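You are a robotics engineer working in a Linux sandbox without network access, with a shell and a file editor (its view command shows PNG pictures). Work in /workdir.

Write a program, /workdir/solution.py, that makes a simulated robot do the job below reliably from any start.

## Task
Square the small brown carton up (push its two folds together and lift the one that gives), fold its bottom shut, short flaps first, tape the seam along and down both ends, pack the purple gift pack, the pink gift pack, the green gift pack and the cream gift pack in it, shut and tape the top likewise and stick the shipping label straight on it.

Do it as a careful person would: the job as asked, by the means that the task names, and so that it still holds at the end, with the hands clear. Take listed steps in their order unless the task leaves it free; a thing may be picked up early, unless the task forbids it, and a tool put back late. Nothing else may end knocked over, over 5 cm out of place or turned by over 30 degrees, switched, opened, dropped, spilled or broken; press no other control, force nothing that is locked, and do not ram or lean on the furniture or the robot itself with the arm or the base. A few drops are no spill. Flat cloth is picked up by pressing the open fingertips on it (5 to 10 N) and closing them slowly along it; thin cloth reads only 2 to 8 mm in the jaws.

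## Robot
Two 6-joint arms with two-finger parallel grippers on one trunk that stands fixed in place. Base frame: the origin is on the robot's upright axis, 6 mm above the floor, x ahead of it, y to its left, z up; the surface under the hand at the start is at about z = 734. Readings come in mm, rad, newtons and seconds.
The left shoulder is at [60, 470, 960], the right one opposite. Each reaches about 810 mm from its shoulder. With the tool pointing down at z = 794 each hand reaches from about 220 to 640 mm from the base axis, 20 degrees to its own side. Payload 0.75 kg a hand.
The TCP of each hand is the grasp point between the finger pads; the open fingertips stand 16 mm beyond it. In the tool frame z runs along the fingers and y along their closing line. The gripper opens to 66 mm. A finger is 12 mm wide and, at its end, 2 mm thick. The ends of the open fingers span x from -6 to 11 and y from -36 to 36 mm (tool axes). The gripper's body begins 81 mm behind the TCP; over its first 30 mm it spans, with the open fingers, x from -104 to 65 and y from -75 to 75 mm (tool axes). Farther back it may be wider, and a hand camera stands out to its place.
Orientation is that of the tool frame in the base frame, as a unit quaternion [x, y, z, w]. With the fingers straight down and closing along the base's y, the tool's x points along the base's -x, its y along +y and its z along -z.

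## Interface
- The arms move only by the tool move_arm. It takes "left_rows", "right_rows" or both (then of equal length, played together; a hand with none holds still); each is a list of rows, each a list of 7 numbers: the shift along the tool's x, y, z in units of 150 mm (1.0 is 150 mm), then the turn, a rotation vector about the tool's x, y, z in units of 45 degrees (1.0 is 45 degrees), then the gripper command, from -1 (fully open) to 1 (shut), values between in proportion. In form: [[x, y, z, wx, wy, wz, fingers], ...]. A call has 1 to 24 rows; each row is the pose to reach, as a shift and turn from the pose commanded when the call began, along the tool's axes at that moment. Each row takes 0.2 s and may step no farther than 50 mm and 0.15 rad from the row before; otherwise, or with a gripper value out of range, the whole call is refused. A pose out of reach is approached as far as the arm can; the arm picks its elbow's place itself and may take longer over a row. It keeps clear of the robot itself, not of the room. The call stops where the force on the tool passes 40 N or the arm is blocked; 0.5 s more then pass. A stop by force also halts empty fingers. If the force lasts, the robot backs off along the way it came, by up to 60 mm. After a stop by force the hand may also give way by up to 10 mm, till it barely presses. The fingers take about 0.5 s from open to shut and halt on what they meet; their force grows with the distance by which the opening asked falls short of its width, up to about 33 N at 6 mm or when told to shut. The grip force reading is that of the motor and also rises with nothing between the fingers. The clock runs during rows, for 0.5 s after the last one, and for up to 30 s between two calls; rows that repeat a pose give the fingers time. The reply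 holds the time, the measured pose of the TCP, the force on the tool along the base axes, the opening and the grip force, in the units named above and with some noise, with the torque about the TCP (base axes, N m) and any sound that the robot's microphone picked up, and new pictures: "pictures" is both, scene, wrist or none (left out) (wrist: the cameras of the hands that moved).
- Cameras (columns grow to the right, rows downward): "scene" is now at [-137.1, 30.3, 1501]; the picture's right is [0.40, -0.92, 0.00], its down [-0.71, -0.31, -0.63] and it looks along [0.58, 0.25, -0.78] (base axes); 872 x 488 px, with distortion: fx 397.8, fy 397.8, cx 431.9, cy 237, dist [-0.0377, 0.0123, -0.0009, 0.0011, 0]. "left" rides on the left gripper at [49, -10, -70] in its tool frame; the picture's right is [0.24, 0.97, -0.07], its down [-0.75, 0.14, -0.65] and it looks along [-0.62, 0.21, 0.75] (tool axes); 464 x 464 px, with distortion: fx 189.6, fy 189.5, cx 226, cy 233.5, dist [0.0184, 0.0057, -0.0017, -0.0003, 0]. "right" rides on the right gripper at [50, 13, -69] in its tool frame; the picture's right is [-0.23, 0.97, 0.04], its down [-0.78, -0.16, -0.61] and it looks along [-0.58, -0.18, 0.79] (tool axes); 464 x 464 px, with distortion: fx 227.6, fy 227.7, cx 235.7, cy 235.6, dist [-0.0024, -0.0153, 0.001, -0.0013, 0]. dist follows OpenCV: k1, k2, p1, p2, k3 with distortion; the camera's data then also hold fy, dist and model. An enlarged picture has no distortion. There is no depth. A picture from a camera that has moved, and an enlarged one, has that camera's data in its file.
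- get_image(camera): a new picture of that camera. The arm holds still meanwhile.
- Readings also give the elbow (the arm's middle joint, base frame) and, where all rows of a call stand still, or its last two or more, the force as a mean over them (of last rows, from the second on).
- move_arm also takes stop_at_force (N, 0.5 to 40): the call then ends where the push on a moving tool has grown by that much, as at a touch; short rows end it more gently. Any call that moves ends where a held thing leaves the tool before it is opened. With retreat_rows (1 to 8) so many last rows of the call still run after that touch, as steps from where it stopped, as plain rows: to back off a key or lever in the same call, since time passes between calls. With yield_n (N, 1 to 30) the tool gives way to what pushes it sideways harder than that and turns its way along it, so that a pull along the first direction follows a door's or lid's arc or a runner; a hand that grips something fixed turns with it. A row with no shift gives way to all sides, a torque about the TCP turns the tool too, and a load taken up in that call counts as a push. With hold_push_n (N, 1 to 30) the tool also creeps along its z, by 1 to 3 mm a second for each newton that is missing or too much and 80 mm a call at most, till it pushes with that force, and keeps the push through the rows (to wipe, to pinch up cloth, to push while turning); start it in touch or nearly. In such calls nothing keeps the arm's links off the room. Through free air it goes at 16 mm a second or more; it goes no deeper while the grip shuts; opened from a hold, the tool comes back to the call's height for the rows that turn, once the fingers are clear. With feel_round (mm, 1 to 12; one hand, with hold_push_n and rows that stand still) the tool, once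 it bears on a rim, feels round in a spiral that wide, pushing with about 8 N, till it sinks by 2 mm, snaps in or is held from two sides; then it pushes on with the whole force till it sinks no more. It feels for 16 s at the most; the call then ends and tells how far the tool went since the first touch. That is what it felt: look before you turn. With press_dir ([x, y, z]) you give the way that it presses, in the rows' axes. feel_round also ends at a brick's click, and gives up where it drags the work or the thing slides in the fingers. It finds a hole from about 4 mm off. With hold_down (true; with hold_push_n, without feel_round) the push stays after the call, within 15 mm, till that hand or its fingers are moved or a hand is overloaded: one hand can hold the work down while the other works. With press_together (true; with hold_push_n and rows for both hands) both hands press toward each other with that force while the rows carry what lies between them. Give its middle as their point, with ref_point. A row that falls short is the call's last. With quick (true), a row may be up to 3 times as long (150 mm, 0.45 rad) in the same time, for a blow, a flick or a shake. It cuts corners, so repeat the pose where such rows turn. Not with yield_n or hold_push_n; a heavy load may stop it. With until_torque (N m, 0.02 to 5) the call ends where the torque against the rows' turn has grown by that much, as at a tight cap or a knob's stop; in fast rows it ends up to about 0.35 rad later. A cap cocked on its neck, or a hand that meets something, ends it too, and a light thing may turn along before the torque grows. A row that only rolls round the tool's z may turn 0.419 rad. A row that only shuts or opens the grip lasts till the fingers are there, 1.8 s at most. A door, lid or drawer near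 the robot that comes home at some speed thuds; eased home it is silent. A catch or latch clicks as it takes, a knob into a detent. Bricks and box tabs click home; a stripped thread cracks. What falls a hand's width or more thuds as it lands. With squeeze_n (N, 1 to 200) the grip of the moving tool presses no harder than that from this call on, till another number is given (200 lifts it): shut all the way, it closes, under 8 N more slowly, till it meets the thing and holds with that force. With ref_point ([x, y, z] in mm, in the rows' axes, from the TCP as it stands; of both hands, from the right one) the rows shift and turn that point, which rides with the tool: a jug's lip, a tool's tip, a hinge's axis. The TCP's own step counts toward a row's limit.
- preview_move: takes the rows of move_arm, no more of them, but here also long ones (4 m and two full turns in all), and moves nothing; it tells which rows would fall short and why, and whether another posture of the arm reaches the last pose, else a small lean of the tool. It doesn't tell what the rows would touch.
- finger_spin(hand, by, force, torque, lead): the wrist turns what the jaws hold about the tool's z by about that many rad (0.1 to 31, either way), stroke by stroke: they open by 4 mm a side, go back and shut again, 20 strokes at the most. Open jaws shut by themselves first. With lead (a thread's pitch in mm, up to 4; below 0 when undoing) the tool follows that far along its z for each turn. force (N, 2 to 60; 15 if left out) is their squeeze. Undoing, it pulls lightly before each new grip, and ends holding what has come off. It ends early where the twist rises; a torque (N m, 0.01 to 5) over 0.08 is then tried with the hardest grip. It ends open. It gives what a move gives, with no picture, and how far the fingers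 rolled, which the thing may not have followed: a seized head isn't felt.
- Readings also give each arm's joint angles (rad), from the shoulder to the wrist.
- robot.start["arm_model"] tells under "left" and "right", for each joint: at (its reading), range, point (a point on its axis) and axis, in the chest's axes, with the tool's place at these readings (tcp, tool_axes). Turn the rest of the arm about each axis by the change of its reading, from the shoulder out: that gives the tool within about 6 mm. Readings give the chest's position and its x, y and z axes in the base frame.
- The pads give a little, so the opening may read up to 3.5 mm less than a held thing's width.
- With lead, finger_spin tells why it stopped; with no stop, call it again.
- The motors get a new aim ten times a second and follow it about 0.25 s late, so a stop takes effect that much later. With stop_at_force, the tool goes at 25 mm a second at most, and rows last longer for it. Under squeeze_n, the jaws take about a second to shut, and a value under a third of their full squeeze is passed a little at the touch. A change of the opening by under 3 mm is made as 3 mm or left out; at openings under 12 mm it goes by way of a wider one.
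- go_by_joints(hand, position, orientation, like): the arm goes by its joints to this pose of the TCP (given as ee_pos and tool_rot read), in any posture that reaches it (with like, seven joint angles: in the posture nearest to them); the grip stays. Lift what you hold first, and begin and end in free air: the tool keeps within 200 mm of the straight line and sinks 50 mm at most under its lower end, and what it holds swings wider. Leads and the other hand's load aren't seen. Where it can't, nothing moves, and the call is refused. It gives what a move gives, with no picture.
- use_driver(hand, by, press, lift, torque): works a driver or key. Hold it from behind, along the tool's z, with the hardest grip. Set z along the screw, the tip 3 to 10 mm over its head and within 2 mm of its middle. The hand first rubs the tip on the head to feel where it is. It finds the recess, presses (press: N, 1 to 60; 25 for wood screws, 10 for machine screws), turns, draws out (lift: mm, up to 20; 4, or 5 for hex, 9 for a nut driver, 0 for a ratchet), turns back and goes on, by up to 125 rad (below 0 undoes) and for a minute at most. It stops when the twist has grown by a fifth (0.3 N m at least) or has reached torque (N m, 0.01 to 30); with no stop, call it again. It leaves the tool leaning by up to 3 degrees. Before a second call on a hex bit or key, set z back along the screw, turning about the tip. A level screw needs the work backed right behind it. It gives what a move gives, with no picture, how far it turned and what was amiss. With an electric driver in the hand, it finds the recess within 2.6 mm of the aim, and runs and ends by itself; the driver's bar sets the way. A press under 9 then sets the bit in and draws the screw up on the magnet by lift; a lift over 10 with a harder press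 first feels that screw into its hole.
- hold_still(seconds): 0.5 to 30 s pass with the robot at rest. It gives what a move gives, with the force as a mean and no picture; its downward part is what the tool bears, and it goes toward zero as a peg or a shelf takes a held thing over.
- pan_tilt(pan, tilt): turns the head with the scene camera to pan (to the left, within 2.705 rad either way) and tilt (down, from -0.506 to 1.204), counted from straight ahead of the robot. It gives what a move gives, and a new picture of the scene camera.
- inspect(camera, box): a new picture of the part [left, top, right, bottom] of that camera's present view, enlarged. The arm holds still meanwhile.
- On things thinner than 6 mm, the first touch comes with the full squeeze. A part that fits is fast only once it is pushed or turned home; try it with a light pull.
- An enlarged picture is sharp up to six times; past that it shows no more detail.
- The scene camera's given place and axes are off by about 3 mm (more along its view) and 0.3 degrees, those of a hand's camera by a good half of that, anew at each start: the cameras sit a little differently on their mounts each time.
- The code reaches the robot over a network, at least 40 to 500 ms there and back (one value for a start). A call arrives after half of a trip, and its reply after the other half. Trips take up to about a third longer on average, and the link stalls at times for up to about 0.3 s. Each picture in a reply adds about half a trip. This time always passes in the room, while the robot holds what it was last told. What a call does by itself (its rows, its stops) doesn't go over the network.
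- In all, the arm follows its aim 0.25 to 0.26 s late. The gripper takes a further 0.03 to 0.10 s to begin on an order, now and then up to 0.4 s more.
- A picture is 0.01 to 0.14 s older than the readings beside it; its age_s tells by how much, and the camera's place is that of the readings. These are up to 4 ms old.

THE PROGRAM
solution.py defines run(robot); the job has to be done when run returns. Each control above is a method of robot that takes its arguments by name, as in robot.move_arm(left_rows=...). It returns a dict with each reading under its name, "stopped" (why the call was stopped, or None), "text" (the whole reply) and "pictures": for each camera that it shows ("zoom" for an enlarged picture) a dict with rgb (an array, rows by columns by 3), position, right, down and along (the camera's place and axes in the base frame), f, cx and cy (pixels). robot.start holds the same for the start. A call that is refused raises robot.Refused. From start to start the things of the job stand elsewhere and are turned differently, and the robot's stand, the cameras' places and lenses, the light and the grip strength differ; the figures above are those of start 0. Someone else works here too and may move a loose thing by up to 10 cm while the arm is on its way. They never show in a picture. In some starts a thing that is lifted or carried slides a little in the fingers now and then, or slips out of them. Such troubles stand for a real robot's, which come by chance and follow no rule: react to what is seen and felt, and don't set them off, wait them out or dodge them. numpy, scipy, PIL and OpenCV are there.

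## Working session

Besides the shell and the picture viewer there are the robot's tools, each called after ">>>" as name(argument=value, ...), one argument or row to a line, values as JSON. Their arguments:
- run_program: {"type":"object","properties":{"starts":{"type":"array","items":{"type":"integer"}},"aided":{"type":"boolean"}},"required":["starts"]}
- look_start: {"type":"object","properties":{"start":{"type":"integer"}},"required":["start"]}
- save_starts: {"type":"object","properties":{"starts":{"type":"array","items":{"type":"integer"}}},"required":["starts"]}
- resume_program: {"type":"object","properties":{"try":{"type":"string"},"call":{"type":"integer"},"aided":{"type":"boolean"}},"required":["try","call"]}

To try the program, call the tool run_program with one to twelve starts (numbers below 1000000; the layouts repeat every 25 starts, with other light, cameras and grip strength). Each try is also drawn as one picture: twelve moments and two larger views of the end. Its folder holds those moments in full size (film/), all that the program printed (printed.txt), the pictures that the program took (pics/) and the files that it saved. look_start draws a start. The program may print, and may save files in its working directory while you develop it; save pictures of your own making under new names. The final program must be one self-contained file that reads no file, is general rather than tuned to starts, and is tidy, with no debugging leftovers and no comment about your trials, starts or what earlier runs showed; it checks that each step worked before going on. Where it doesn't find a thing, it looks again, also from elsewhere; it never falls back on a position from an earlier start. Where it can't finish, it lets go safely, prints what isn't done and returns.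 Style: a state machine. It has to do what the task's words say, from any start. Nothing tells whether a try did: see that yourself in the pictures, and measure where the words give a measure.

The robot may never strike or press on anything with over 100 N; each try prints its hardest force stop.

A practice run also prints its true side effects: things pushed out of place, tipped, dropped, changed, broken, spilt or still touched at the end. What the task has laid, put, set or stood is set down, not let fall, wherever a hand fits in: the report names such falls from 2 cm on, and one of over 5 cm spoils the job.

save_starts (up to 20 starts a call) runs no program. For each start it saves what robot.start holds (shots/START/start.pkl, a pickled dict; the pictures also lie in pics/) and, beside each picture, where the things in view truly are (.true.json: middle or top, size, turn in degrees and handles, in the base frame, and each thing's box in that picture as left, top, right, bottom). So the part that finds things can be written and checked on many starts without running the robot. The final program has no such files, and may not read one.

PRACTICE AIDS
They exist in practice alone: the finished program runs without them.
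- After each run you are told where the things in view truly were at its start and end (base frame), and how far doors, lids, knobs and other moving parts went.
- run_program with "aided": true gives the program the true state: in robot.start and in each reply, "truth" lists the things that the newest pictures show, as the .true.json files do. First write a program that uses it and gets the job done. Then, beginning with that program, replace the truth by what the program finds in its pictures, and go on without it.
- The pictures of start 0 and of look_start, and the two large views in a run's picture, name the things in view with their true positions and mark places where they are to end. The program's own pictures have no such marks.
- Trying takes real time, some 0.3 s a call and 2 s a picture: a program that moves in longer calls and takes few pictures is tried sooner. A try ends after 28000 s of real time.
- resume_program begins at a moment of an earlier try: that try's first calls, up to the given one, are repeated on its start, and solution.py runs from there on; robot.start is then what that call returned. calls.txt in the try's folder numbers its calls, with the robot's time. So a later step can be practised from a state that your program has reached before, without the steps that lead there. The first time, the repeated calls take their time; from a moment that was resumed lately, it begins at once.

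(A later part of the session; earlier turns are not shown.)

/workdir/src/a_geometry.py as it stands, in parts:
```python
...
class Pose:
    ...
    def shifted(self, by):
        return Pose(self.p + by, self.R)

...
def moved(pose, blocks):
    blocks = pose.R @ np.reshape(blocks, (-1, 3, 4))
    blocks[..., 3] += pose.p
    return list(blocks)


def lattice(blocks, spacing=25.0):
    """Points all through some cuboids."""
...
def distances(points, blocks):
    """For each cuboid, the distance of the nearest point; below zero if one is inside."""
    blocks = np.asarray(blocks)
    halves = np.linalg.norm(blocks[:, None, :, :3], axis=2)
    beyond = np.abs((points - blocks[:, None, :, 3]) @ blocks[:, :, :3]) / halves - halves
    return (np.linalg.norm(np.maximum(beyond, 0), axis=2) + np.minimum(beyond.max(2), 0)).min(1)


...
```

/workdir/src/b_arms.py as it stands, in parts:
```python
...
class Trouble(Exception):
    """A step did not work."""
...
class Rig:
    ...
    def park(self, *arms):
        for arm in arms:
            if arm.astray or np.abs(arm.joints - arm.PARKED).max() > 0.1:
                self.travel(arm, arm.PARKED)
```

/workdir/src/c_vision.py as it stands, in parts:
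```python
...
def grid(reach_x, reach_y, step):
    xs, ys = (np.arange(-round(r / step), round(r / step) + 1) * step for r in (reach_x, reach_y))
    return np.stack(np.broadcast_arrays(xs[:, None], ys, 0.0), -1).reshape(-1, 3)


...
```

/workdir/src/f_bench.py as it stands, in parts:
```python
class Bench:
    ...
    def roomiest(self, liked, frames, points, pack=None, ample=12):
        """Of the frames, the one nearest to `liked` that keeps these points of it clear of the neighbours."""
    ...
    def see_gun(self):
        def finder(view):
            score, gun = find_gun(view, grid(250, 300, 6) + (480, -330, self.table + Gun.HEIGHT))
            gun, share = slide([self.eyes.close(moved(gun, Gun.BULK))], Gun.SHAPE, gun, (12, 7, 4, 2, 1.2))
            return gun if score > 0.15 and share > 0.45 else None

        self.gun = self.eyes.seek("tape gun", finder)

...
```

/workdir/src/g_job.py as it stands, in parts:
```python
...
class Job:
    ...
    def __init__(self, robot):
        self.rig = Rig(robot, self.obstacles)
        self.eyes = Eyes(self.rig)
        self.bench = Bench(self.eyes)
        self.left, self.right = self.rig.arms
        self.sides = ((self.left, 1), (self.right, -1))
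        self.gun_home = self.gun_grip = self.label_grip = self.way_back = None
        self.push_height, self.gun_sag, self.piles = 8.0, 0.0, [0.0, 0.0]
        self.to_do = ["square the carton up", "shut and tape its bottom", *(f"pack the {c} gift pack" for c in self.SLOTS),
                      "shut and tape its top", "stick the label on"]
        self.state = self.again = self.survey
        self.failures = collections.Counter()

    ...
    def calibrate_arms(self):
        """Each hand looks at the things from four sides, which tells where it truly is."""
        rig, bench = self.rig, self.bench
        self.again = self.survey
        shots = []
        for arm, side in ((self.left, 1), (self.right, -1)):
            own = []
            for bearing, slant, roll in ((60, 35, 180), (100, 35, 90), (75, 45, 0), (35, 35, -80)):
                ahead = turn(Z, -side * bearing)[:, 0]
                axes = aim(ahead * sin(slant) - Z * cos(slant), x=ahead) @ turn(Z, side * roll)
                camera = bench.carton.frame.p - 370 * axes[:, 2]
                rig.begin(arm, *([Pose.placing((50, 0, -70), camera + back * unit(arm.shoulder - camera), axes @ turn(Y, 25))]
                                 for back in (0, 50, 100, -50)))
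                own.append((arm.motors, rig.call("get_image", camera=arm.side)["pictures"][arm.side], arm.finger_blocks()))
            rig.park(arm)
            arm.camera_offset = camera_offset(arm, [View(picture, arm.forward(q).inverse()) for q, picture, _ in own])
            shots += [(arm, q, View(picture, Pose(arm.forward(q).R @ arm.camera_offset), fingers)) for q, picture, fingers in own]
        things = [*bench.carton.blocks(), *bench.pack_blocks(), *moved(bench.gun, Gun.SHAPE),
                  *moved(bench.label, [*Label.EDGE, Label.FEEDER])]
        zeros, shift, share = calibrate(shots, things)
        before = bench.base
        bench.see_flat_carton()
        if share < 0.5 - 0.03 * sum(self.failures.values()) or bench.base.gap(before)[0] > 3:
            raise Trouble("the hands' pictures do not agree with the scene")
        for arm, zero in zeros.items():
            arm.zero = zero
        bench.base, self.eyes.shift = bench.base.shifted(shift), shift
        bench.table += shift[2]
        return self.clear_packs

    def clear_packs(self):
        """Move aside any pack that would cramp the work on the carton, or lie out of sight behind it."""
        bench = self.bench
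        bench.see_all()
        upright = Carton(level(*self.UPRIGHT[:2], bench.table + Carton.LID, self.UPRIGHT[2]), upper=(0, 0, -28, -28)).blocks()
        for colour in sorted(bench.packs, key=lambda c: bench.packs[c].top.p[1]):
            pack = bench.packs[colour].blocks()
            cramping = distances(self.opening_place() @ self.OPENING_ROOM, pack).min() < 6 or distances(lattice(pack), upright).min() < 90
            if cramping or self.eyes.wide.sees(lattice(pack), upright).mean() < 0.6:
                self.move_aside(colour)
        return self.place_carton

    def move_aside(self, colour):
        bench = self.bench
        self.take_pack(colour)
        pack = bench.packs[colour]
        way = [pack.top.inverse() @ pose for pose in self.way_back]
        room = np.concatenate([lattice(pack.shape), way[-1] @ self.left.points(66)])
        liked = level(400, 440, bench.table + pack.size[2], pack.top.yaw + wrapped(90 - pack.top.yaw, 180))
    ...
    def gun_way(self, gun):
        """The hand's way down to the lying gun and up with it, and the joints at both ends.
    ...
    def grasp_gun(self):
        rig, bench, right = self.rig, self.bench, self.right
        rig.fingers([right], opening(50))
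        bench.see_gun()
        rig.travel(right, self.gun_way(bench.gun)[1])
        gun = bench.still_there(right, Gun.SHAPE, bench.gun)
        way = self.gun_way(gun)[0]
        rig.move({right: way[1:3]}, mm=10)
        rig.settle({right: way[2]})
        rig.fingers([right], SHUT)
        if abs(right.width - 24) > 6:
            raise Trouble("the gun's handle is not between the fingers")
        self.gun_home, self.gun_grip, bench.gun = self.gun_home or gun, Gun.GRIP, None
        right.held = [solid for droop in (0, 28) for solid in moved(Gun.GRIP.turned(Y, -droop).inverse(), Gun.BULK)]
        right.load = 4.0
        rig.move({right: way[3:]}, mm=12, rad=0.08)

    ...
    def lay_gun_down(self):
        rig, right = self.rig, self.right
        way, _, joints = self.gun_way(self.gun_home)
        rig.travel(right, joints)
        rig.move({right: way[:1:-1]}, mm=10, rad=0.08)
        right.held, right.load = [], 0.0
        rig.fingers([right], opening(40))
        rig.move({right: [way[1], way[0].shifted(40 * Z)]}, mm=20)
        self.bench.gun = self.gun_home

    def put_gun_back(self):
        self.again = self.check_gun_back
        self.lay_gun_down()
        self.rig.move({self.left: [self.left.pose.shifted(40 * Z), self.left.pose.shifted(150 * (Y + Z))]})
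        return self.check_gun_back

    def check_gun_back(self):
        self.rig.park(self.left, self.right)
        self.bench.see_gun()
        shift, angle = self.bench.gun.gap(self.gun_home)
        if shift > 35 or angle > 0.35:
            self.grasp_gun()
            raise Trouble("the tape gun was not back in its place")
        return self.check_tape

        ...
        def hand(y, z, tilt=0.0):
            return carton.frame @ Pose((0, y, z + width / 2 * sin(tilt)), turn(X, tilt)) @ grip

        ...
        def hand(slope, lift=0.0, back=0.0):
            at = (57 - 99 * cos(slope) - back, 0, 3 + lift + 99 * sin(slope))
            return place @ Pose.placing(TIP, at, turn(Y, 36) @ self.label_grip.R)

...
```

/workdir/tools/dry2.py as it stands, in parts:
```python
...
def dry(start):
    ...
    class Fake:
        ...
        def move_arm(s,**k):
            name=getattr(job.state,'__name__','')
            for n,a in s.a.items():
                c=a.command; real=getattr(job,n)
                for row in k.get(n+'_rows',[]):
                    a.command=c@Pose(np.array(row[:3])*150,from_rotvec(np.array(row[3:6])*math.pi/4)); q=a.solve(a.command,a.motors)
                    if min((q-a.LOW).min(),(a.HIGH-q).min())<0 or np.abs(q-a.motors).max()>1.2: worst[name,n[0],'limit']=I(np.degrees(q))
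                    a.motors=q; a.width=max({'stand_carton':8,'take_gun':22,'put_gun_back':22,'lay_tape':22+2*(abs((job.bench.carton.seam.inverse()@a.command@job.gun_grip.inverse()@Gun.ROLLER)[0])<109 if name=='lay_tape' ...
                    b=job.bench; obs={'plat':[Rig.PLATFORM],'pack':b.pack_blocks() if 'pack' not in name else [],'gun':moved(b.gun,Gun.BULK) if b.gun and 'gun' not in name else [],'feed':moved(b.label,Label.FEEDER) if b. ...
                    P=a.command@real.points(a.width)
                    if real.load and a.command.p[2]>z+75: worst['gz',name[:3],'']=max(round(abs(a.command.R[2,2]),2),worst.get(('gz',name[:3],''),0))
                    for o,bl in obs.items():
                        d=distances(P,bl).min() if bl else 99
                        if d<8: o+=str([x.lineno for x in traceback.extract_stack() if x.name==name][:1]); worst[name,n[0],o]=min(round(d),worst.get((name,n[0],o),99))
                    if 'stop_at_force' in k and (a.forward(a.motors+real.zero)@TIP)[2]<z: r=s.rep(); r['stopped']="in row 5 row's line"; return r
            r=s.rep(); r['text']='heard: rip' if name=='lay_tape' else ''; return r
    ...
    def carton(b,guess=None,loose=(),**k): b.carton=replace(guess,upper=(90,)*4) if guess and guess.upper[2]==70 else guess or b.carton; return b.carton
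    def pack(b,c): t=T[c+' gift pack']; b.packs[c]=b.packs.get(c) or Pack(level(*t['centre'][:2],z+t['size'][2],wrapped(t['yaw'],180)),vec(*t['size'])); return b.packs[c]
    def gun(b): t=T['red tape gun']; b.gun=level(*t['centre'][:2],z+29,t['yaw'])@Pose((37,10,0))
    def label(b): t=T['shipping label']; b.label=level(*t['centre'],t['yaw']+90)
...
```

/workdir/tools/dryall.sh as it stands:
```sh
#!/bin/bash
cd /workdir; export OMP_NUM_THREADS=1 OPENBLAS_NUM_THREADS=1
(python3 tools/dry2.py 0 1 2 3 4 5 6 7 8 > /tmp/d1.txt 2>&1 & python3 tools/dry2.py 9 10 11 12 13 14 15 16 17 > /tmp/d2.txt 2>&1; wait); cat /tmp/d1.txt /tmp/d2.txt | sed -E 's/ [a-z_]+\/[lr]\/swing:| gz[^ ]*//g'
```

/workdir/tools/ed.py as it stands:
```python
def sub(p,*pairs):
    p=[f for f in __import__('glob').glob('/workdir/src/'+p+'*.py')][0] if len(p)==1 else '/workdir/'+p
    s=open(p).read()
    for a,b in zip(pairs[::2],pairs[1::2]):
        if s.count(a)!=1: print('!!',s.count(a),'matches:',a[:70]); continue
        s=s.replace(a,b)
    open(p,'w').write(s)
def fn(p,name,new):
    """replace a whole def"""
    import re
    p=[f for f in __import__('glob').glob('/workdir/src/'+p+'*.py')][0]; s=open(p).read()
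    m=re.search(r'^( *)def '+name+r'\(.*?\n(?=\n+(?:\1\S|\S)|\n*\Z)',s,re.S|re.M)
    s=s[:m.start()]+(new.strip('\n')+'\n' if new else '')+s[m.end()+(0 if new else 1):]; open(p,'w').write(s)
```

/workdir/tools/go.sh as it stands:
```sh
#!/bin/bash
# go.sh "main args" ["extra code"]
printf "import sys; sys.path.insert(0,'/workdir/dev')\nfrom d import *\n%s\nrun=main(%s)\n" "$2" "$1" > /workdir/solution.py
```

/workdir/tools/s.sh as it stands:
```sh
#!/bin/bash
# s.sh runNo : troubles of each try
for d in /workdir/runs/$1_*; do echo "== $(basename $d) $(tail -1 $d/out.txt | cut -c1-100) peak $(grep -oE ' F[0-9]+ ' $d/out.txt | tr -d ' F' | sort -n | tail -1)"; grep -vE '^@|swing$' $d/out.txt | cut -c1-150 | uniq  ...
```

```bash
cd /workdir && cat > /tmp/e.py <<'EOF'
import sys; sys.path.insert(0,'tools')
from ed import *
sub('g','self.gun_home = self.gun_grip = self.label_grip','self.gun_home = self.gun_place = self.gun_grip = self.label_grip',
'''        bench.table += shift[2]
        return self.clear_packs
''','''        bench.table += shift[2]
        return self.clear_gun

    def clear_gun(self):
        """Lay the tape gun farther off until its last use, if it would cramp the right hand."""
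        bench = self.bench

        def cramping():
            bench.see_gun()
            return distances(vec(*self.BOTTOM_UP[:2], bench.gun.p[2])[None], moved(bench.gun, Gun.BULK)).min() < 158

        if cramping():
            self.grasp_gun()
            liked = self.gun_home.shifted(-130 * Y)
            self.gun_place = bench.roomiest(liked, [liked.shifted(by) for by in grid(50, 30, 10)], lattice(Gun.BULK), ample=30)
            self.lay_gun_down()
            self.rig.park(self.right)
            if cramping():
                raise Trouble("the tape gun did not get out of the way")
        return self.clear_packs
''',
'''        self.gun_home, self.gun_grip, bench.gun = self.gun_home or gun, Gun.GRIP, None
''','''        self.gun_home, self.gun_place = self.gun_home or gun, self.gun_place or gun
        self.gun_grip, bench.gun = Gun.GRIP, None
''',
'''        way, _, joints = self.gun_way(self.gun_home)''','''        way, _, joints = self.gun_way(self.gun_place)''',
'''        self.bench.gun = self.gun_home
''','''        self.bench.gun = self.gun_place
''',
'''        self.again = self.check_gun_back
        self.lay_gun_down()
''','''        self.again = self.check_gun_back
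        if self.bench.carton.lower:
            self.gun_place = self.gun_home
        self.lay_gun_down()
''',
'''self.bench.gun.gap(self.gun_home)''','''self.bench.gun.gap(self.gun_place)''')
EOF
python3 /tmp/e.py; grep -n "gun_home" src/g_job.py dev/*.py tools/*.py | cut -c1-170
sed -i "s/def gun(b): t=T\['red tape gun'\]; b.gun=/def gun(b): t=T['red tape gun']; b.gun=job.gun_place or /" tools/dry2.py
sed -i 's/dry2.py 0 1 2 3 4 5 6 7 8 /dry2.py 0 1 2 3 4 5 6 7 8 9 10 11 12 /; s/dry2.py 9 10 11 12 13 14 15 16 17/dry2.py 13 14 15 16 17 43 44 45 46 47 48 49/; s/| gz\[^ \]\*/| gz[^ ]*| lay_tape.r.plat[^ ]*| take_label.r.feed[^ ]*/' tools/dryall.sh; time tools/dryall.sh
```

```text
src/g_job.py:20:        self.gun_home = self.gun_place = self.gun_grip = self.label_grip = self.way_back = None
src/g_job.py:179:            liked = self.gun_home.shifted(-130 * Y)
src/g_job.py:542:        self.gun_home, self.gun_place = self.gun_home or gun, self.gun_place or gun
src/g_job.py:630:            self.gun_place = self.gun_home
0 360 at/[350,130,-4]/:7 open_carton/l/pack[264]:7 open_carton/l/pack[268]:7 open_carton/r/gun[269]:5 open_carton/r/gun[272]:5 at/[365,-5,65]/:16 flip_carton/r/gun[686]:8 flip_carton/r/gun[688]:7 lab/[25,0,-1]/:
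1 363 at/[380,90,0]/:18 at/[395,-25,65]/:44 at/[609,339,84]/:155 lab/[20,0,-1]/:
2 374 at/[350,110,-4]/:15 at/[370,120,-4]/:3 open_carton/r/gun[272]:7 at/[375,-15,65]/:15 lab/[20,0,-1]/:
3 360 at/[380,90,0]/:17 at/[395,-25,65]/:48 lab/[20,0,-1]/:
4 385 at/[350,110,4]/:2 at/[400,470,-90]/:28 at/[380,100,0]/:2 at/[500,470,90]/:28 at/[390,110,0]/:12 open_carton/r/gun[269]:2 open_carton/r/gun[272]:4 at/[385,-5,65]/:14 lab/[17,30,-1]/:
5 364 at/[380,90,0]/:13 at/[395,-25,65]/:45 lab/[20,0,-1]/:
6 372 at/[380,90,0]/:24 at/[330,480,90]/:27 open_carton/r/gun[269]:3 open_carton/r/gun[272]:4 at/[395,-25,65]/:27 lab/[20,0,-1]/:
7 360 at/[360,110,0]/:14 open_carton/r/gun[272]:7 at/[395,-25,65]/:16 lab/[20,0,-1]/:
8 357 at/[380,50,0]/:15 at/[395,-25,65]/:45 lab/[20,0,-1]/:
9 359 at/[380,90,0]/:35 open_carton/r/gun[269]:4 open_carton/r/gun[272]:5 at/[395,-25,65]/:54 lab/[20,0,-1]/:
10 369 at/[380,110,0]/:13 open_carton/r/gun[272]:6 at/[395,-15,65]/:13 at/[605,205,89]/:58 lab/[35,0,-1]/:
11 366 at/[370,100,-4]/:11 open_carton/r/gun[272]:6 at/[385,-15,65]/:12 lab/[20,0,-1]/:
12 362 at/[380,90,0]/:25 at/[395,-25,65]/:50 lab/[20,0,-1]/:
13 364 at/[410,100,0]/:10 open_carton/r/gun[269]:3 open_carton/r/gun[272]:4 at/[395,-25,65]/:15 lab/[20,0,-1]/:
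14 371 at/[380,90,0]/:28 at/[550,460,-90]/:26 at/[395,-25,65]/:45 lab/[20,0,-1]/:
15 360 at/[350,110,8]/:5 open_carton/l/pack[264]:8 open_carton/l/pack[268]:8 open_carton/r/gun[272]:5 at/[395,-25,65]/:23 lab/[30,0,-1]/:
16 363 at/[360,50,0]/:16 at/[395,-25,65]/:34 lab/[20,0,-1]/:
17 371 at/[350,70,12]/:13 at/[430,480,-90]/:27 open_carton/r/gun[269]:3 open_carton/r/gun[272]:4 stand_carton/r/gun[324]:7 at/[395,-25,65]/:26 lab/[20,0,-1]/:
43 356 at/[380,80,0]/:17 at/[395,-25,65]/:33 lab/[20,0,-1]/:
44 368 at/[380,90,0]/:12 clear_packs/l/plat[196]:4 at/[270,500,90]/:28 at/[395,-25,65]/:45 lab/[20,0,-1]/:
clear_gun: the gun's handle is not between the fingers
Not done: square the carton up; shut and tape its bottom; pack the purple gift pack; pack the pink gift pack; pack the green gift pack; pack the cream gift pack; shut and tape its top; stick the label on.
45 37 /r/gun[]:-10 /r/swing:
46 362 at/[380,60,0]/:20 at/[395,-25,65]/:12 lab/[20,0,-1]/:
47 362 at/[380,90,0]/:23 at/[395,-25,65]/:23 lab/[20,0,-1]/:
48 356 at/[380,90,0]/:27 at/[395,-25,65]/:46 lab/[20,0,-1]/:
49 376 at/[380,70,0]/:12 at/[400,500,90]/:28 at/[380,90,0]/:13 at/[395,-25,65]/:48 lab/[20,0,-1]/:
real	2m18.461s
user	4m11.385s
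sys	0m0.434s
```

```bash
cd /workdir && sed -i "s/'take_gun':22,/'take_gun':22,'clear_gun':22,/" tools/dry2.py && python3 tools/dry2.py 45; grep -n "held\b" dev/d.py | head -5; tools/go.sh ""
```

```text
45 388 clear_gun/r/swing: gz/cle/:0.6 at/[402,-349,37]/:82 at/[380,90,0]/:26 at/[500,500,-90]/:10 open_carton/r/gun[269]:3 open_carton/r/gun[272]:4 take_gun/r/swing: gz/tak/:0.59 gz/lay/:0.03 gz/put/:0.62 check_gun_back/r/swing: at/[395,-25,65]/:34 flip_carton/l/swing: flip_carton/r/swing: check_flipped/l/swing: check_flipped/r/swing: lay_tape/r/plat[609]:-12 lay_tape/r/plat[611]:-9 take_label/r/feed[860]:-35 lab/[35,0,-1]/:
48:    def held(r,views,shape,frame,pivot,*a):
54:    wrap('find_band',lambda r,*a:f'B{r[0]},{r[1]:.2f}'); wrap('find_carton',cart); wrap('find_held',held)
```

>>> run_program(
  starts=[43,44,45,46,47,48,49,39],
)

```text
start 43: the program ran to its end; ended at 1015 s after 500 calls; force stops 0; side effects: none; picture: runs/129_start43/film.png
truly, at the start (base frame, mm): small brown carton middle [350.0, 104.0, 738.0], turned -88.0 degrees; purple gift pack middle [628.0, 331.0, 753.0], turned 89.0 degrees; small brown carton inside top [305.0, 102.0, 825.0], turned -88.0 degrees; pink gift pack middle [402.0, 341.0, 753.0], turned -84.0 degrees; green gift pack middle [285.0, 347.0, 753.0], turned 105.0 degrees; cream gift pack middle [469.0, 304.0, 753.0], turned 92.0 degrees; shipping label middle [607.0, -179.0, 812.0], turned -95.0 degrees; small brown carton back bottom flap middle [263.0, -70.0, 748.0], turned to 0.0 degrees (shut 90.0, open 0.0); small brown carton back wall middle [357.0, -66.0, 748.0], turned to 178.0 degrees (shut 90.0, open 0.0); small brown carton front bottom flap middle [256.0, 100.0, 738.0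], turned to 0.0 degrees (shut 90.0, open 0.0); small brown carton left bottom flap middle [258.0, 135.0, 745.0], turned to 0.0 degrees (shut 90.0, open 0.0); small brown carton left wall middle [348.0, 139.0, 745.0], turned to 2.0 degrees (shut 90.0, open 0.0); small brown carton back top flap middle [451.0, -62.0, 748.0], turned to 0.0 degrees (shut 90.0, open 0.0); small brown carton front top flap middle [443.0, 108.0, 738.0], turned to 0.0 degrees (shut 90.0, open 0.0); small brown carton left top flap middle [438.0, 143.0, 745.0], turned to 0.0 degrees (shut 90.0, open 0.0); gold ribbon reel middle [684.0, 489.0, 747.0], turned -105.0 degrees
truly, at the end (base frame, mm): small brown carton middle [393.0, -3.0, 789.0], turned -176.0 degrees; purple gift pack middle [326.0, 79.0, 760.0], turned 93.0 degrees; pink gift pack middle [389.0, 87.0, 757.0], turned -86.0 degrees; green gift pack middle [318.0, 76.0, 794.0], turned 94.0 degrees; cream gift pack middle [380.0, 85.0, 790.0], turned 94.0 degrees; shipping label middle [386.0, 47.0, 842.0], turned -86.0 degrees; red tape gun middle [419.0, -409.0, 766.0], turned -28.0 degrees; small brown carton back wall middle [381.0, 170.0, 789.0], turned to 90.0 degrees (shut 90.0, open 0.0); small brown carton back top flap middle [384.0, 127.0, 840.0], turned to 90.1 degrees (shut 90.0, open 0.0); white liner pad middle [489.0, -662.0, 750.0], turned -85.0 degrees
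truly, parts that move: small brown carton back bottom flap turns from 90 (shut) to 0 (open) degrees: 0 at the start, 0 to 90.3 on the way, 90 at the end; small brown carton back wall turns from 90 (shut) to 0 (open) degrees: 178 at the start, 47 to 178 on the way, 90 at the end; small brown carton front bottom flap turns from 90 (shut) to 0 (open) degrees: 0 at the start, -0.2 to 90.4 on the way, 90 at the end; small brown carton left bottom flap turns from 90 (shut) to 0 (open) degrees: 0 at the start, -0.1 to 163.7 on the way, 89.7 at the end; small brown carton left wall turns from 90 (shut) to 0 (open) degrees: 2 at the start, 2 to 133 on the way, 90 at the end; small brown carton back top flap turns from 90 (shut) to 0 (open) degrees: 0 at the start, -44.2 to 90.2 on the way, 90.1 at the end; small brown carton front top flap turns from 90 (shut) to 0 (open) degrees: 0 at the start, -44.3 to 90.3 on the way, 90.2 at the end; small brown carton left top flap turns from 90 (shut) to 0 (open) degrees: 0 at the start, 0 to 159.5 on the way, 89.9 at the end

start 44: the program ran to its end; ended at 461 s after 244 calls; force stops 0; side effects: none; picture: runs/129_start44/film.png
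truly, at the start (base frame, mm): small brown carton middle [421.0, 93.0, 733.0], turned -104.0 degrees; purple gift pack middle [230.0, 465.0, 749.0], turned 85.0 degrees; small brown carton inside top [378.0, 104.0, 820.0], turned -104.0 degrees; pink gift pack middle [418.0, 347.0, 749.0], turned -101.0 degrees; green gift pack middle [541.0, 399.0, 749.0], turned 65.0 degrees; cream gift pack middle [325.0, 361.0, 749.0], turned 62.0 degrees; shipping label middle [589.0, -218.0, 806.0], turned -99.0 degrees; small brown carton back wall middle [380.0, -71.0, 743.0], turned to 178.0 degrees (shut 90.0, open 0.0); small brown carton back bottom flap middle [289.0, -48.0, 743.0], turned to 0.0 degrees (shut 90.0, open 0.0); small brown carton back top flap middle [471.0, -94.0, 743.0], turned to 0.0 degrees (shut 90.0, open 0.0); small brown carton front bottom flap middle [330.0, 116.0, 733.0], turned to 0.0 degrees (shut 90.0, open 0.0); small brown carton left wall middle [430.0, 127.0, 740.0], turned to 2.0 degrees (shut 90.0, open 0.0); small brown carton left bottom flap middle [343.0, 149.0, 740.0], turned to 0.0 degrees (shut 90.0, open 0.0); small brown carton front top flap middle [512.0, 70.0, 733.0], turned to 0.0 degrees (shut 90.0, open 0.0); small brown carton left top flap middle [517.0, 105.0, 740.0], turned to 0.0 degrees (shut 90.0, open 0.0); label feeder middle [615.0, -222.0, 769.0], turned -99.0 degrees
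truly, at the end (base frame, mm): small brown carton middle [351.0, -73.0, 868.0], turned -28.0 degrees; purple gift pack middle [275.0, 495.0, 749.0], turned 92.0 degrees; small brown carton inside top [392.0, 3.0, 912.0], turned -28.0 degrees; pink gift pack middle [418.0, 347.0, 749.0], turned -101.0 degrees; green gift pack middle [541.0, 399.0, 749.0], turned 65.0 degrees; cream gift pack middle [325.0, 361.0, 749.0], turned 62.0 degrees; shipping label middle [589.0, -218.0, 806.0], turned -99.0 degrees; red tape gun middle [383.0, -334.0, 760.0], turned -53.0 degrees; white liner pad middle [432.0, -639.0, 744.0], turned -85.0 degrees
truly, parts that move: small brown carton back wall turns from 90 (shut) to 0 (open) degrees: 178 at the start, 48.2 to 178 on the way, 92.3 at the end; small brown carton back bottom flap turns from 90 (shut) to 0 (open) degrees: 0 at the start, 0 to 89.6 on the way, 55.4 at the end; small brown carton back top flap turns from 90 (shut) to 0 (open) degrees: 0 at the start, -1.2 to 2.5 on the way, 2.5 at the end; small brown carton front bottom flap turns from 90 (shut) to 0 (open) degrees: 0 at the start, -0.4 to 90.5 on the way, 53.5 at the end; small brown carton left wall turns from 90 (shut) to 0 (open) degrees: 2 at the start, 2 to 131.8 on the way, 87.7 at the end; small brown carton left bottom flap turns from 90 (shut) to 0 (open) degrees: 0 at the start, -0.4 to 162.6 on the way, 94.4 at the end; small brown carton front top flap turns from 90 (shut) to 0 (open) degrees: 0 at the start, 0 to 2.7 on the way, 0.3 at the end; small brown carton left top flap turns from 90 (shut) to 0 (open) degrees: 0 at the start, 0 to 0 on the way, 0 at the end

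start 45: the program ran to its end; ended at 1232 s after 541 calls; force stops 0; side effects: none; picture: runs/129_start45/film.png
truly, at the start (base frame, mm): small brown carton middle [340.0, 148.0, 747.0], turned -80.0 degrees; purple gift pack middle [333.0, 434.0, 765.0], turned -104.0 degrees; small brown carton inside top [296.0, 140.0, 834.0], turned -80.0 degrees; pink gift pack middle [415.0, 364.0, 765.0], turned -114.0 degrees; green gift pack middle [618.0, 128.0, 765.0], turned -80.0 degrees; cream gift pack middle [565.0, 379.0, 765.0], turned 86.0 degrees; shipping label middle [631.0, -194.0, 821.0], turned -81.0 degrees; small brown carton back wall middle [371.0, -19.0, 757.0], turned to 178.0 degrees (shut 90.0, open 0.0); small brown carton back bottom flap middle [278.0, -36.0, 757.0], turned to 0.0 degrees (shut 90.0, open 0.0); small brown carton back top flap middle [463.0, -2.0, 757.0], turned to 0.0 degrees (shut 90.0, open 0.0); small brown carton front bottom flap middle [248.0, 131.0, 747.0], turned to 0.0 degrees (shut 90.0, open 0.0); small brown carton left wall middle [334.0, 182.0, 754.0], turned to 2.0 degrees (shut 90.0, open 0.0); small brown carton front top flap middle [432.0, 165.0, 747.0], turned to 0.0 degrees (shut 90.0, open 0.0); small brown carton left bottom flap middle [245.0, 166.0, 754.0], turned to 0.0 degrees (shut 90.0, open 0.0); small brown carton left top flap middle [422.0, 199.0, 754.0], turned to 0.0 degrees (shut 90.0, open 0.0); red tape gun middle [378.0, -249.0, 775.0], turned 37.0 degrees
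truly, at the end (base frame, mm): small brown carton middle [394.0, -1.0, 798.0], turned -176.0 degrees; purple gift pack middle [323.0, 82.0, 772.0], turned -86.0 degrees; pink gift pack middle [388.0, 89.0, 768.0], turned -85.0 degrees; green gift pack middle [311.0, 85.0, 810.0], turned -85.0 degrees; cream gift pack middle [375.0, 93.0, 806.0], turned 94.0 degrees; shipping label middle [386.0, 48.0, 851.0], turned -85.0 degrees; white liner pad middle [438.0, -620.0, 760.0], turned -89.0 degrees; red tape gun middle [382.0, -247.0, 775.0], turned 36.0 degrees; small brown carton back wall middle [379.0, 172.0, 798.0], turned to 90.7 degrees (shut 90.0, open 0.0); small brown carton back top flap middle [382.0, 129.0, 849.0], turned to 90.2 degrees (shut 90.0, open 0.0); grey tray blank fourth wall middle [375.0, -760.0, 754.0], turned to 24.5 degrees (shut 90.0, open 0.0)
truly, parts that move: small brown carton back wall turns from 90 (shut) to 0 (open) degrees: 178 at the start, 45.7 to 178 on the way, 90.7 at the end; small brown carton back bottom flap turns from 90 (shut) to 0 (open) degrees: 0 at the start, 0 to 90.3 on the way, 90 at the end; small brown carton back top flap turns from 90 (shut) to 0 (open) degrees: 0 at the start, -49.1 to 90.3 on the way, 90.2 at the end; small brown carton front bottom flap turns from 90 (shut) to 0 (open) degrees: 0 at the start, 0 to 90.5 on the way, 90 at the end; small brown carton left wall turns from 90 (shut) to 0 (open) degrees: 2 at the start, 2 to 134.3 on the way, 89.3 at the end; small brown carton front top flap turns from 90 (shut) to 0 (open) degrees: 0 at the start, -48.5 to 90.3 on the way, 90.2 at the end; small brown carton left bottom flap turns from 90 (shut) to 0 (open) degrees: 0 at the start, -1.3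 to 164.1 on the way, 91.4 at the end; small brown carton left top flap turns from 90 (shut) to 0 (open) degrees: 0 at the start, 0 to 159.8 on the way, 89.9 at the end

start 46: the program ran to its end; ended at 999 s after 513 calls; force stops 0; side effects: none; picture: runs/129_start46/film.png
truly, at the start (base frame, mm): small brown carton middle [380.0, 62.0, 751.0], turned -99.0 degrees; purple gift pack middle [361.0, 330.0, 767.0], turned -91.0 degrees; small brown carton inside top [336.0, 69.0, 837.0], turned -99.0 degrees; pink gift pack middle [522.0, 449.0, 767.0], turned -3.0 degrees; green gift pack middle [451.0, 282.0, 767.0], turned -98.0 degrees; cream gift pack middle [274.0, 310.0, 767.0], turned 102.0 degrees; shipping label middle [633.0, -248.0, 824.0], turned -92.0 degrees; small brown carton left wall middle [386.0, 97.0, 758.0], turned to 2.0 degrees (shut 90.0, open 0.0); small brown carton back wall middle [355.0, -106.0, 760.0], turned to 178.0 degrees (shut 90.0, open 0.0); small brown carton front bottom flap middle [288.0, 76.0, 751.0], turned to 0.0 degrees (shut 90.0, open 0.0); small brown carton left bottom flap middle [297.0, 110.0, 758.0], turned to 0.0 degrees (shut 90.0, open 0.0); small brown carton back bottom flap middle [262.0, -92.0, 760.0], turned to 0.0 degrees (shut 90.0, open 0.0); small brown carton front top flap middle [473.0, 48.0, 751.0], turned to 0.0 degrees (shut 90.0, open 0.0); small brown carton left top flap middle [475.0, 83.0, 758.0], turned to 0.0 degrees (shut 90.0, open 0.0); small brown carton back top flap middle [447.0, -120.0, 760.0], turned to 0.0 degrees (shut 90.0, open 0.0); carton leaflet middle [673.0, 73.0, 882.0], turned -95.0 degrees
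truly, at the end (base frame, mm): small brown carton middle [398.0, 2.0, 801.0], turned -175.0 degrees; purple gift pack middle [329.0, 81.0, 774.0], turned -84.0 degrees; green gift pack middle [319.0, 84.0, 810.0], turned -85.0 degrees; cream gift pack middle [385.0, 88.0, 806.0], turned 95.0 degrees; shipping label middle [393.0, 48.0, 854.0], turned -83.0 degrees; red tape gun middle [435.0, -401.0, 778.0], turned -9.0 degrees; small brown carton back wall middle [381.0, 175.0, 801.0], turned to 90.6 degrees (shut 90.0, open 0.0); small brown carton back top flap middle [385.0, 131.0, 852.0], turned to 90.2 degrees (shut 90.0, open 0.0); white liner pad middle [431.0, -686.0, 762.0], turned -87.0 degrees
truly, parts that move: small brown carton left wall turns from 90 (shut) to 0 (open) degrees: 2 at the start, 2 to 133.8 on the way, 89.4 at the end; small brown carton back wall turns from 90 (shut) to 0 (open) degrees: 178 at the start, 46.2 to 178 on the way, 90.6 at the end; small brown carton front bottom flap turns from 90 (shut) to 0 (open) degrees: 0 at the start, 0 to 90.4 on the way, 90 at the end; small brown carton left bottom flap turns from 90 (shut) to 0 (open) degrees: 0 at the start, -0.7 to 162.5 on the way, 89.7 at the end; small brown carton back bottom flap turns from 90 (shut) to 0 (open) degrees: 0 at the start, -0.1 to 90.3 on the way, 90 at the end; small brown carton front top flap turns from 90 (shut) to 0 (open) degrees: 0 at the start, -48.2 to 90.3 on the way, 90.2 at the end; small brown carton left top flap turns from 90 (shut) to 0 (open) degrees: 0 at the start, 0 to 161.1 on the way, 89.9 at the end; small brown carton back top flap turns from 90 (shut) to 0 (open) degrees: 0 at the start, -48.7 to 90.3 on the way, 90.2 at the end

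start 47: the program ran to its end; ended at 1113 s after 534 calls; force stops 0; side effects: none; picture: runs/129_start47/film.png
truly, at the start (base frame, mm): small brown carton middle [383.0, 158.0, 746.0], turned -66.0 degrees; purple gift pack middle [550.0, 270.0, 763.0], turned 151.0 degrees; small brown carton inside top [343.0, 139.0, 833.0], turned -66.0 degrees; pink gift pack middle [266.0, 395.0, 763.0], turned 68.0 degrees; green gift pack middle [496.0, 435.0, 763.0], turned -84.0 degrees; cream gift pack middle [358.0, 465.0, 763.0], turned -69.0 degrees; shipping label middle [693.0, -152.0, 820.0], turned -75.0 degrees; small brown carton back bottom flap middle [368.0, -36.0, 756.0], turned to 0.0 degrees (shut 90.0, open 0.0); small brown carton back wall middle [453.0, 3.0, 756.0], turned to 178.0 degrees (shut 90.0, open 0.0); small brown carton front bottom flap middle [298.0, 119.0, 746.0], turned to 0.0 degrees (shut 90.0, open 0.0); small brown carton left bottom flap middle [287.0, 153.0, 753.0], turned to 0.0 degrees (shut 90.0, open 0.0); small brown carton left wall middle [369.0, 190.0, 753.0], turned to 2.0 degrees (shut 90.0, open 0.0); small brown carton back top flap middle [539.0, 41.0, 756.0], turned to 0.0 degrees (shut 90.0, open 0.0); small brown carton front top flap middle [469.0, 196.0, 746.0], turned to 0.0 degrees (shut 90.0, open 0.0); small brown carton left top flap middle [451.0, 226.0, 753.0], turned to 0.0 degrees (shut 90.0, open 0.0); red tape gun middle [454.0, -318.0, 773.0], turned -19.0 degrees
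truly, at the end (base frame, mm): small brown carton middle [394.0, -2.0, 797.0], turned -176.0 degrees; purple gift pack middle [326.0, 86.0, 770.0], turned 94.0 degrees; small brown carton inside top [388.0, 85.0, 752.0], turned -176.0 degrees; pink gift pack middle [388.0, 86.0, 766.0], turned 94.0 degrees; green gift pack middle [317.0, 81.0, 806.0], turned -86.0 degrees; cream gift pack middle [380.0, 89.0, 803.0], turned -87.0 degrees; shipping label middle [388.0, 48.0, 850.0], turned -86.0 degrees; red tape gun middle [456.0, -321.0, 773.0], turned -19.0 degrees; small brown carton back wall middle [380.0, 172.0, 797.0], turned to 90.7 degrees (shut 90.0, open 0.0); small brown carton back top flap middle [383.0, 129.0, 847.0], turned to 90.1 degrees (shut 90.0, open 0.0)
truly, parts that move: small brown carton back bottom flap turns from 90 (shut) to 0 (open) degrees: 0 at the start, 0 to 90.3 on the way, 90 at the end; small brown carton back wall turns from 90 (shut) to 0 (open) degrees: 178 at the start, 45.4 to 178 on the way, 90.7 at the end; small brown carton front bottom flap turns from 90 (shut) to 0 (open) degrees: 0 at the start, -1.1 to 90.4 on the way, 90 at the end; small brown carton left bottom flap turns from 90 (shut) to 0 (open) degrees: 0 at the start, -1.7 to 163.4 on the way, 89.7 at the end; small brown carton left wall turns from 90 (shut) to 0 (open) degrees: 2 at the start, 2 to 134.6 on the way, 89.3 at the end; small brown carton back top flap turns from 90 (shut) to 0 (open) degrees: 0 at the start, -44.4 to 90.2 on the way, 90.1 at the end; small brown carton front top flap turns from 90 (shut) to 0 (open) degrees: 0 at the start, -44.3 to 90.3 on the way, 90.1 at the end; small brown carton left top flap turns from 90 (shut) to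 0 (open) degrees: 0 at the start, 0 to 160.8 on the way, 89.9 at the end

start 48: the program ran to its end; ended at 1096 s after 502 calls; force stops 0; side effects: none; picture: runs/129_start48/film.png
truly, at the start (base frame, mm): small brown carton middle [368.0, 114.0, 736.0], turned -90.0 degrees; purple gift pack middle [349.0, 357.0, 751.0], turned 93.0 degrees; small brown carton inside top [323.0, 114.0, 823.0], turned -90.0 degrees; pink gift pack middle [282.0, 330.0, 751.0], turned 91.0 degrees; green gift pack middle [526.0, 399.0, 751.0], turned -96.0 degrees; cream gift pack middle [430.0, 371.0, 751.0], turned -105.0 degrees; shipping label middle [607.0, -192.0, 810.0], turned -90.0 degrees; small brown carton back wall middle [367.0, -56.0, 746.0], turned to 178.0 degrees (shut 90.0, open 0.0); small brown carton back bottom flap middle [273.0, -56.0, 746.0], turned to 0.0 degrees (shut 90.0, open 0.0); small brown carton back top flap middle [461.0, -57.0, 746.0], turned to 0.0 degrees (shut 90.0, open 0.0); small brown carton front bottom flap middle [274.0, 114.0, 736.0], turned to 0.0 degrees (shut 90.0, open 0.0); small brown carton left wall middle [368.0, 149.0, 743.0], turned to 2.0 degrees (shut 90.0, open 0.0); small brown carton front top flap middle [462.0, 113.0, 736.0], turned to 0.0 degrees (shut 90.0, open 0.0); small brown carton left bottom flap middle [278.0, 149.0, 743.0], turned to 0.0 degrees (shut 90.0, open 0.0); small brown carton left top flap middle [458.0, 148.0, 743.0], turned to 0.0 degrees (shut 90.0, open 0.0); pink ribbon reel middle [621.0, 405.0, 745.0], turned -49.0 degrees
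truly, at the end (base frame, mm): small brown carton middle [388.0, -7.0, 787.0], turned -177.0 degrees; purple gift pack middle [322.0, 75.0, 758.0], turned 92.0 degrees; small brown carton inside top [384.0, 80.0, 742.0], turned -177.0 degrees; pink gift pack middle [385.0, 82.0, 755.0], turned 91.0 degrees; green gift pack middle [311.0, 86.0, 792.0], turned -87.0 degrees; cream gift pack middle [376.0, 79.0, 788.0], turned -89.0 degrees; shipping label middle [384.0, 43.0, 840.0], turned -88.0 degrees; red tape gun middle [386.0, -345.0, 763.0], turned 26.0 degrees; white liner pad middle [465.0, -652.0, 749.0], turned -84.0 degrees; small brown carton back wall middle [380.0, 166.0, 787.0], turned to 89.9 degrees (shut 90.0, open 0.0); small brown carton back top flap middle [382.0, 123.0, 838.0], turned to 89.6 degrees (shut 90.0, open 0.0)
truly, parts that move: small brown carton back wall turns from 90 (shut) to 0 (open) degrees: 178 at the start, 47.4 to 178 on the way, 89.9 at the end; small brown carton back bottom flap turns from 90 (shut) to 0 (open) degrees: 0 at the start, 0 to 90.2 on the way, 90 at the end; small brown carton back top flap turns from 90 (shut) to 0 (open) degrees: 0 at the start, -44 to 89.7 on the way, 89.6 at the end; small brown carton front bottom flap turns from 90 (shut) to 0 (open) degrees: 0 at the start, 0 to 90.4 on the way, 90 at the end; small brown carton left wall turns from 90 (shut) to 0 (open) degrees: 2 at the start, 2 to 132.6 on the way, 90.1 at the end; small brown carton front top flap turns from 90 (shut) to 0 (open) degrees: 0 at the start, -44.5 to 90.3 on the way, 90.1 at the end; small brown carton left bottom flap turns from 90 (shut) to 0 (open) degrees: 0 at the start, -0.8 to 163.3 on the way, 91.9 at the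 end; small brown carton left top flap turns from 90 (shut) to 0 (open) degrees: 0 at the start, 0 to 158 on the way, 89.8 at the end

start 49: the program ran to its end; ended at 1102 s after 553 calls; force stops 0; side effects: none; picture: runs/129_start49/film.png
truly, at the start (base frame, mm): small brown carton middle [485.0, 85.0, 742.0], turned -107.0 degrees; purple gift pack middle [319.0, 273.0, 757.0], turned -93.0 degrees; small brown carton inside top [443.0, 99.0, 829.0], turned -107.0 degrees; pink gift pack middle [649.0, 377.0, 757.0], turned -94.0 degrees; green gift pack middle [543.0, 328.0, 757.0], turned -61.0 degrees; cream gift pack middle [424.0, 334.0, 757.0], turned -84.0 degrees; shipping label middle [637.0, -255.0, 816.0], turned -81.0 degrees; small brown carton back bottom flap middle [346.0, -49.0, 752.0], turned to 0.0 degrees (shut 90.0, open 0.0); small brown carton left bottom flap middle [410.0, 146.0, 749.0], turned to 0.0 degrees (shut 90.0, open 0.0); small brown carton back wall middle [435.0, -77.0, 752.0], turned to 178.0 degrees (shut 90.0, open 0.0); small brown carton front bottom flap middle [396.0, 113.0, 742.0], turned to 0.0 degrees (shut 90.0, open 0.0); small brown carton left wall middle [496.0, 119.0, 749.0], turned to 2.0 degrees (shut 90.0, open 0.0); small brown carton back top flap middle [525.0, -105.0, 752.0], turned to 0.0 degrees (shut 90.0, open 0.0); small brown carton left top flap middle [582.0, 93.0, 749.0], turned to 0.0 degrees (shut 90.0, open 0.0); small brown carton front top flap middle [575.0, 58.0, 742.0], turned to 0.0 degrees (shut 90.0, open 0.0); pink ribbon reel middle [752.0, 366.0, 751.0], turned -78.0 degrees
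truly, at the end (base frame, mm): small brown carton middle [399.0, 1.0, 793.0], turned -177.0 degrees; purple gift pack middle [335.0, 85.0, 764.0], turned -86.0 degrees; pink gift pack middle [400.0, 90.0, 761.0], turned -87.0 degrees; green gift pack middle [324.0, 84.0, 797.0], turned -86.0 degrees; cream gift pack middle [387.0, 89.0, 793.0], turned -87.0 degrees; shipping label middle [398.0, 49.0, 846.0], turned -87.0 degrees; red tape gun middle [376.0, -403.0, 770.0], turned -21.0 degrees; white liner pad middle [445.0, -670.0, 754.0], turned -90.0 degrees; small brown carton back wall middle [388.0, 174.0, 793.0], turned to 90.7 degrees (shut 90.0, open 0.0); small brown carton back top flap middle [391.0, 131.0, 844.0], turned to 90.1 degrees (shut 90.0, open 0.0)
truly, parts that move: small brown carton back bottom flap turns from 90 (shut) to 0 (open) degrees: 0 at the start, -0.1 to 90.3 on the way, 90 at the end; small brown carton left bottom flap turns from 90 (shut) to 0 (open) degrees: 0 at the start, -2.4 to 163 on the way, 89.7 at the end; small brown carton back wall turns from 90 (shut) to 0 (open) degrees: 178 at the start, 45.6 to 178 on the way, 90.7 at the end; small brown carton front bottom flap turns from 90 (shut) to 0 (open) degrees: 0 at the start, 0 to 90.4 on the way, 90 at the end; small brown carton left wall turns from 90 (shut) to 0 (open) degrees: 2 at the start, 2 to 134.4 on the way, 89.3 at the end; small brown carton back top flap turns from 90 (shut) to 0 (open) degrees: 0 at the start, -49.7 to 90.2 on the way, 90.1 at the end; small brown carton left top flap turns from 90 (shut) to 0 (open) degrees: 0 at the start, 0 to 161 on the way, 89.9 at the end; small brown carton front top flap turns from 90 (shut) to 0 (open) degrees: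 0 at the start, -48.2 to 90.3 on the way, 90.2 at the end

start 39: the program ran to its end; ended at 1093 s after 522 calls; force stops 0; side effects: none; picture: runs/129_start39/film.png
truly, at the start (base frame, mm): purple gift pack middle [608.0, 158.0, 748.0], turned -85.0 degrees; small brown carton inside top [361.0, 123.0, 819.0], turned -86.0 degrees; pink gift pack middle [447.0, 391.0, 748.0], turned 97.0 degrees; green gift pack middle [364.0, 389.0, 748.0], turned 109.0 degrees; cream gift pack middle [295.0, 332.0, 748.0], turned 96.0 degrees; shipping label middle [665.0, -163.0, 806.0], turned -86.0 degrees; small brown carton back bottom flap middle [323.0, -50.0, 742.0], turned to 0.0 degrees (shut 90.0, open 0.0); small brown carton back wall middle [417.0, -44.0, 742.0], turned to 178.0 degrees (shut 90.0, open 0.0); small brown carton left bottom flap middle [313.0, 155.0, 739.0], turned to 0.0 degrees (shut 90.0, open 0.0); small brown carton left wall middle [403.0, 161.0, 739.0], turned to 2.0 degrees (shut 90.0, open 0.0); small brown carton front bottom flap middle [312.0, 120.0, 732.0], turned to 0.0 degrees (shut 90.0, open 0.0); small brown carton left top flap middle [493.0, 167.0, 739.0], turned to 0.0 degrees (shut 90.0, open 0.0); small brown carton back top flap middle [510.0, -38.0, 742.0], turned to 0.0 degrees (shut 90.0, open 0.0); small brown carton front top flap middle [499.0, 132.0, 732.0], turned to 0.0 degrees (shut 90.0, open 0.0)
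truly, at the end (base frame, mm): small brown carton middle [397.0, 3.0, 783.0], turned -175.0 degrees; purple gift pack middle [328.0, 84.0, 756.0], turned -86.0 degrees; pink gift pack middle [392.0, 90.0, 752.0], turned 95.0 degrees; green gift pack middle [319.0, 83.0, 791.0], turned 96.0 degrees; cream gift pack middle [383.0, 88.0, 788.0], turned 95.0 degrees; shipping label middle [386.0, 50.0, 836.0], turned -84.0 degrees; red tape gun middle [475.0, -325.0, 760.0], turned 31.0 degrees; small brown carton back wall middle [380.0, 176.0, 783.0], turned to 90.5 degrees (shut 90.0, open 0.0); small brown carton back top flap middle [384.0, 133.0, 834.0], turned to 90.1 degrees (shut 90.0, open 0.0)
truly, parts that move: small brown carton back bottom flap turns from 90 (shut) to 0 (open) degrees: 0 at the start, 0 to 90.3 on the way, 90 at the end; small brown carton back wall turns from 90 (shut) to 0 (open) degrees: 178 at the start, 46 to 178 on the way, 90.5 at the end; small brown carton left bottom flap turns from 90 (shut) to 0 (open) degrees: 0 at the start, -0.8 to 163 on the way, 89.7 at the end; small brown carton left wall turns from 90 (shut) to 0 (open) degrees: 2 at the start, 2 to 134 on the way, 89.5 at the end; small brown carton front bottom flap turns from 90 (shut) to 0 (open) degrees: 0 at the start, 0 to 90.4 on the way, 90 at the end; small brown carton left top flap turns from 90 (shut) to 0 (open) degrees: 0 at the start, 0 to 161.1 on the way, 89.9 at the end; small brown carton back top flap turns from 90 (shut) to 0 (open) degrees: 0 at the start, -48.2 to 90.1 on the way, 90.1 at the end; small brown carton front top flap turns from 90 (shut) to 0 (open) degrees: 0 at the start, -47.6 to 90.3 on the way, 90.1 at the end
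```

```bash
cd /workdir; tools/s.sh 129
cp -r src old/src_129
```

```text
== 129_start39 @521 END [] peak 30
== 129_start43 @500 END [] peak 27
== 129_start44 @244 END ['shut and tape its bottom'] peak 25
      1 survey: the purple gift pack is not to be seen
      5 take_gun: the tape gun's place is out of reach
== 129_start45 @541 END [] peak 37
== 129_start46 @513 END [] peak 29
== 129_start47 @534 END [] peak 30
== 129_start48 @502 END [] peak 27
== 129_start49 @553 END [] peak 27
```

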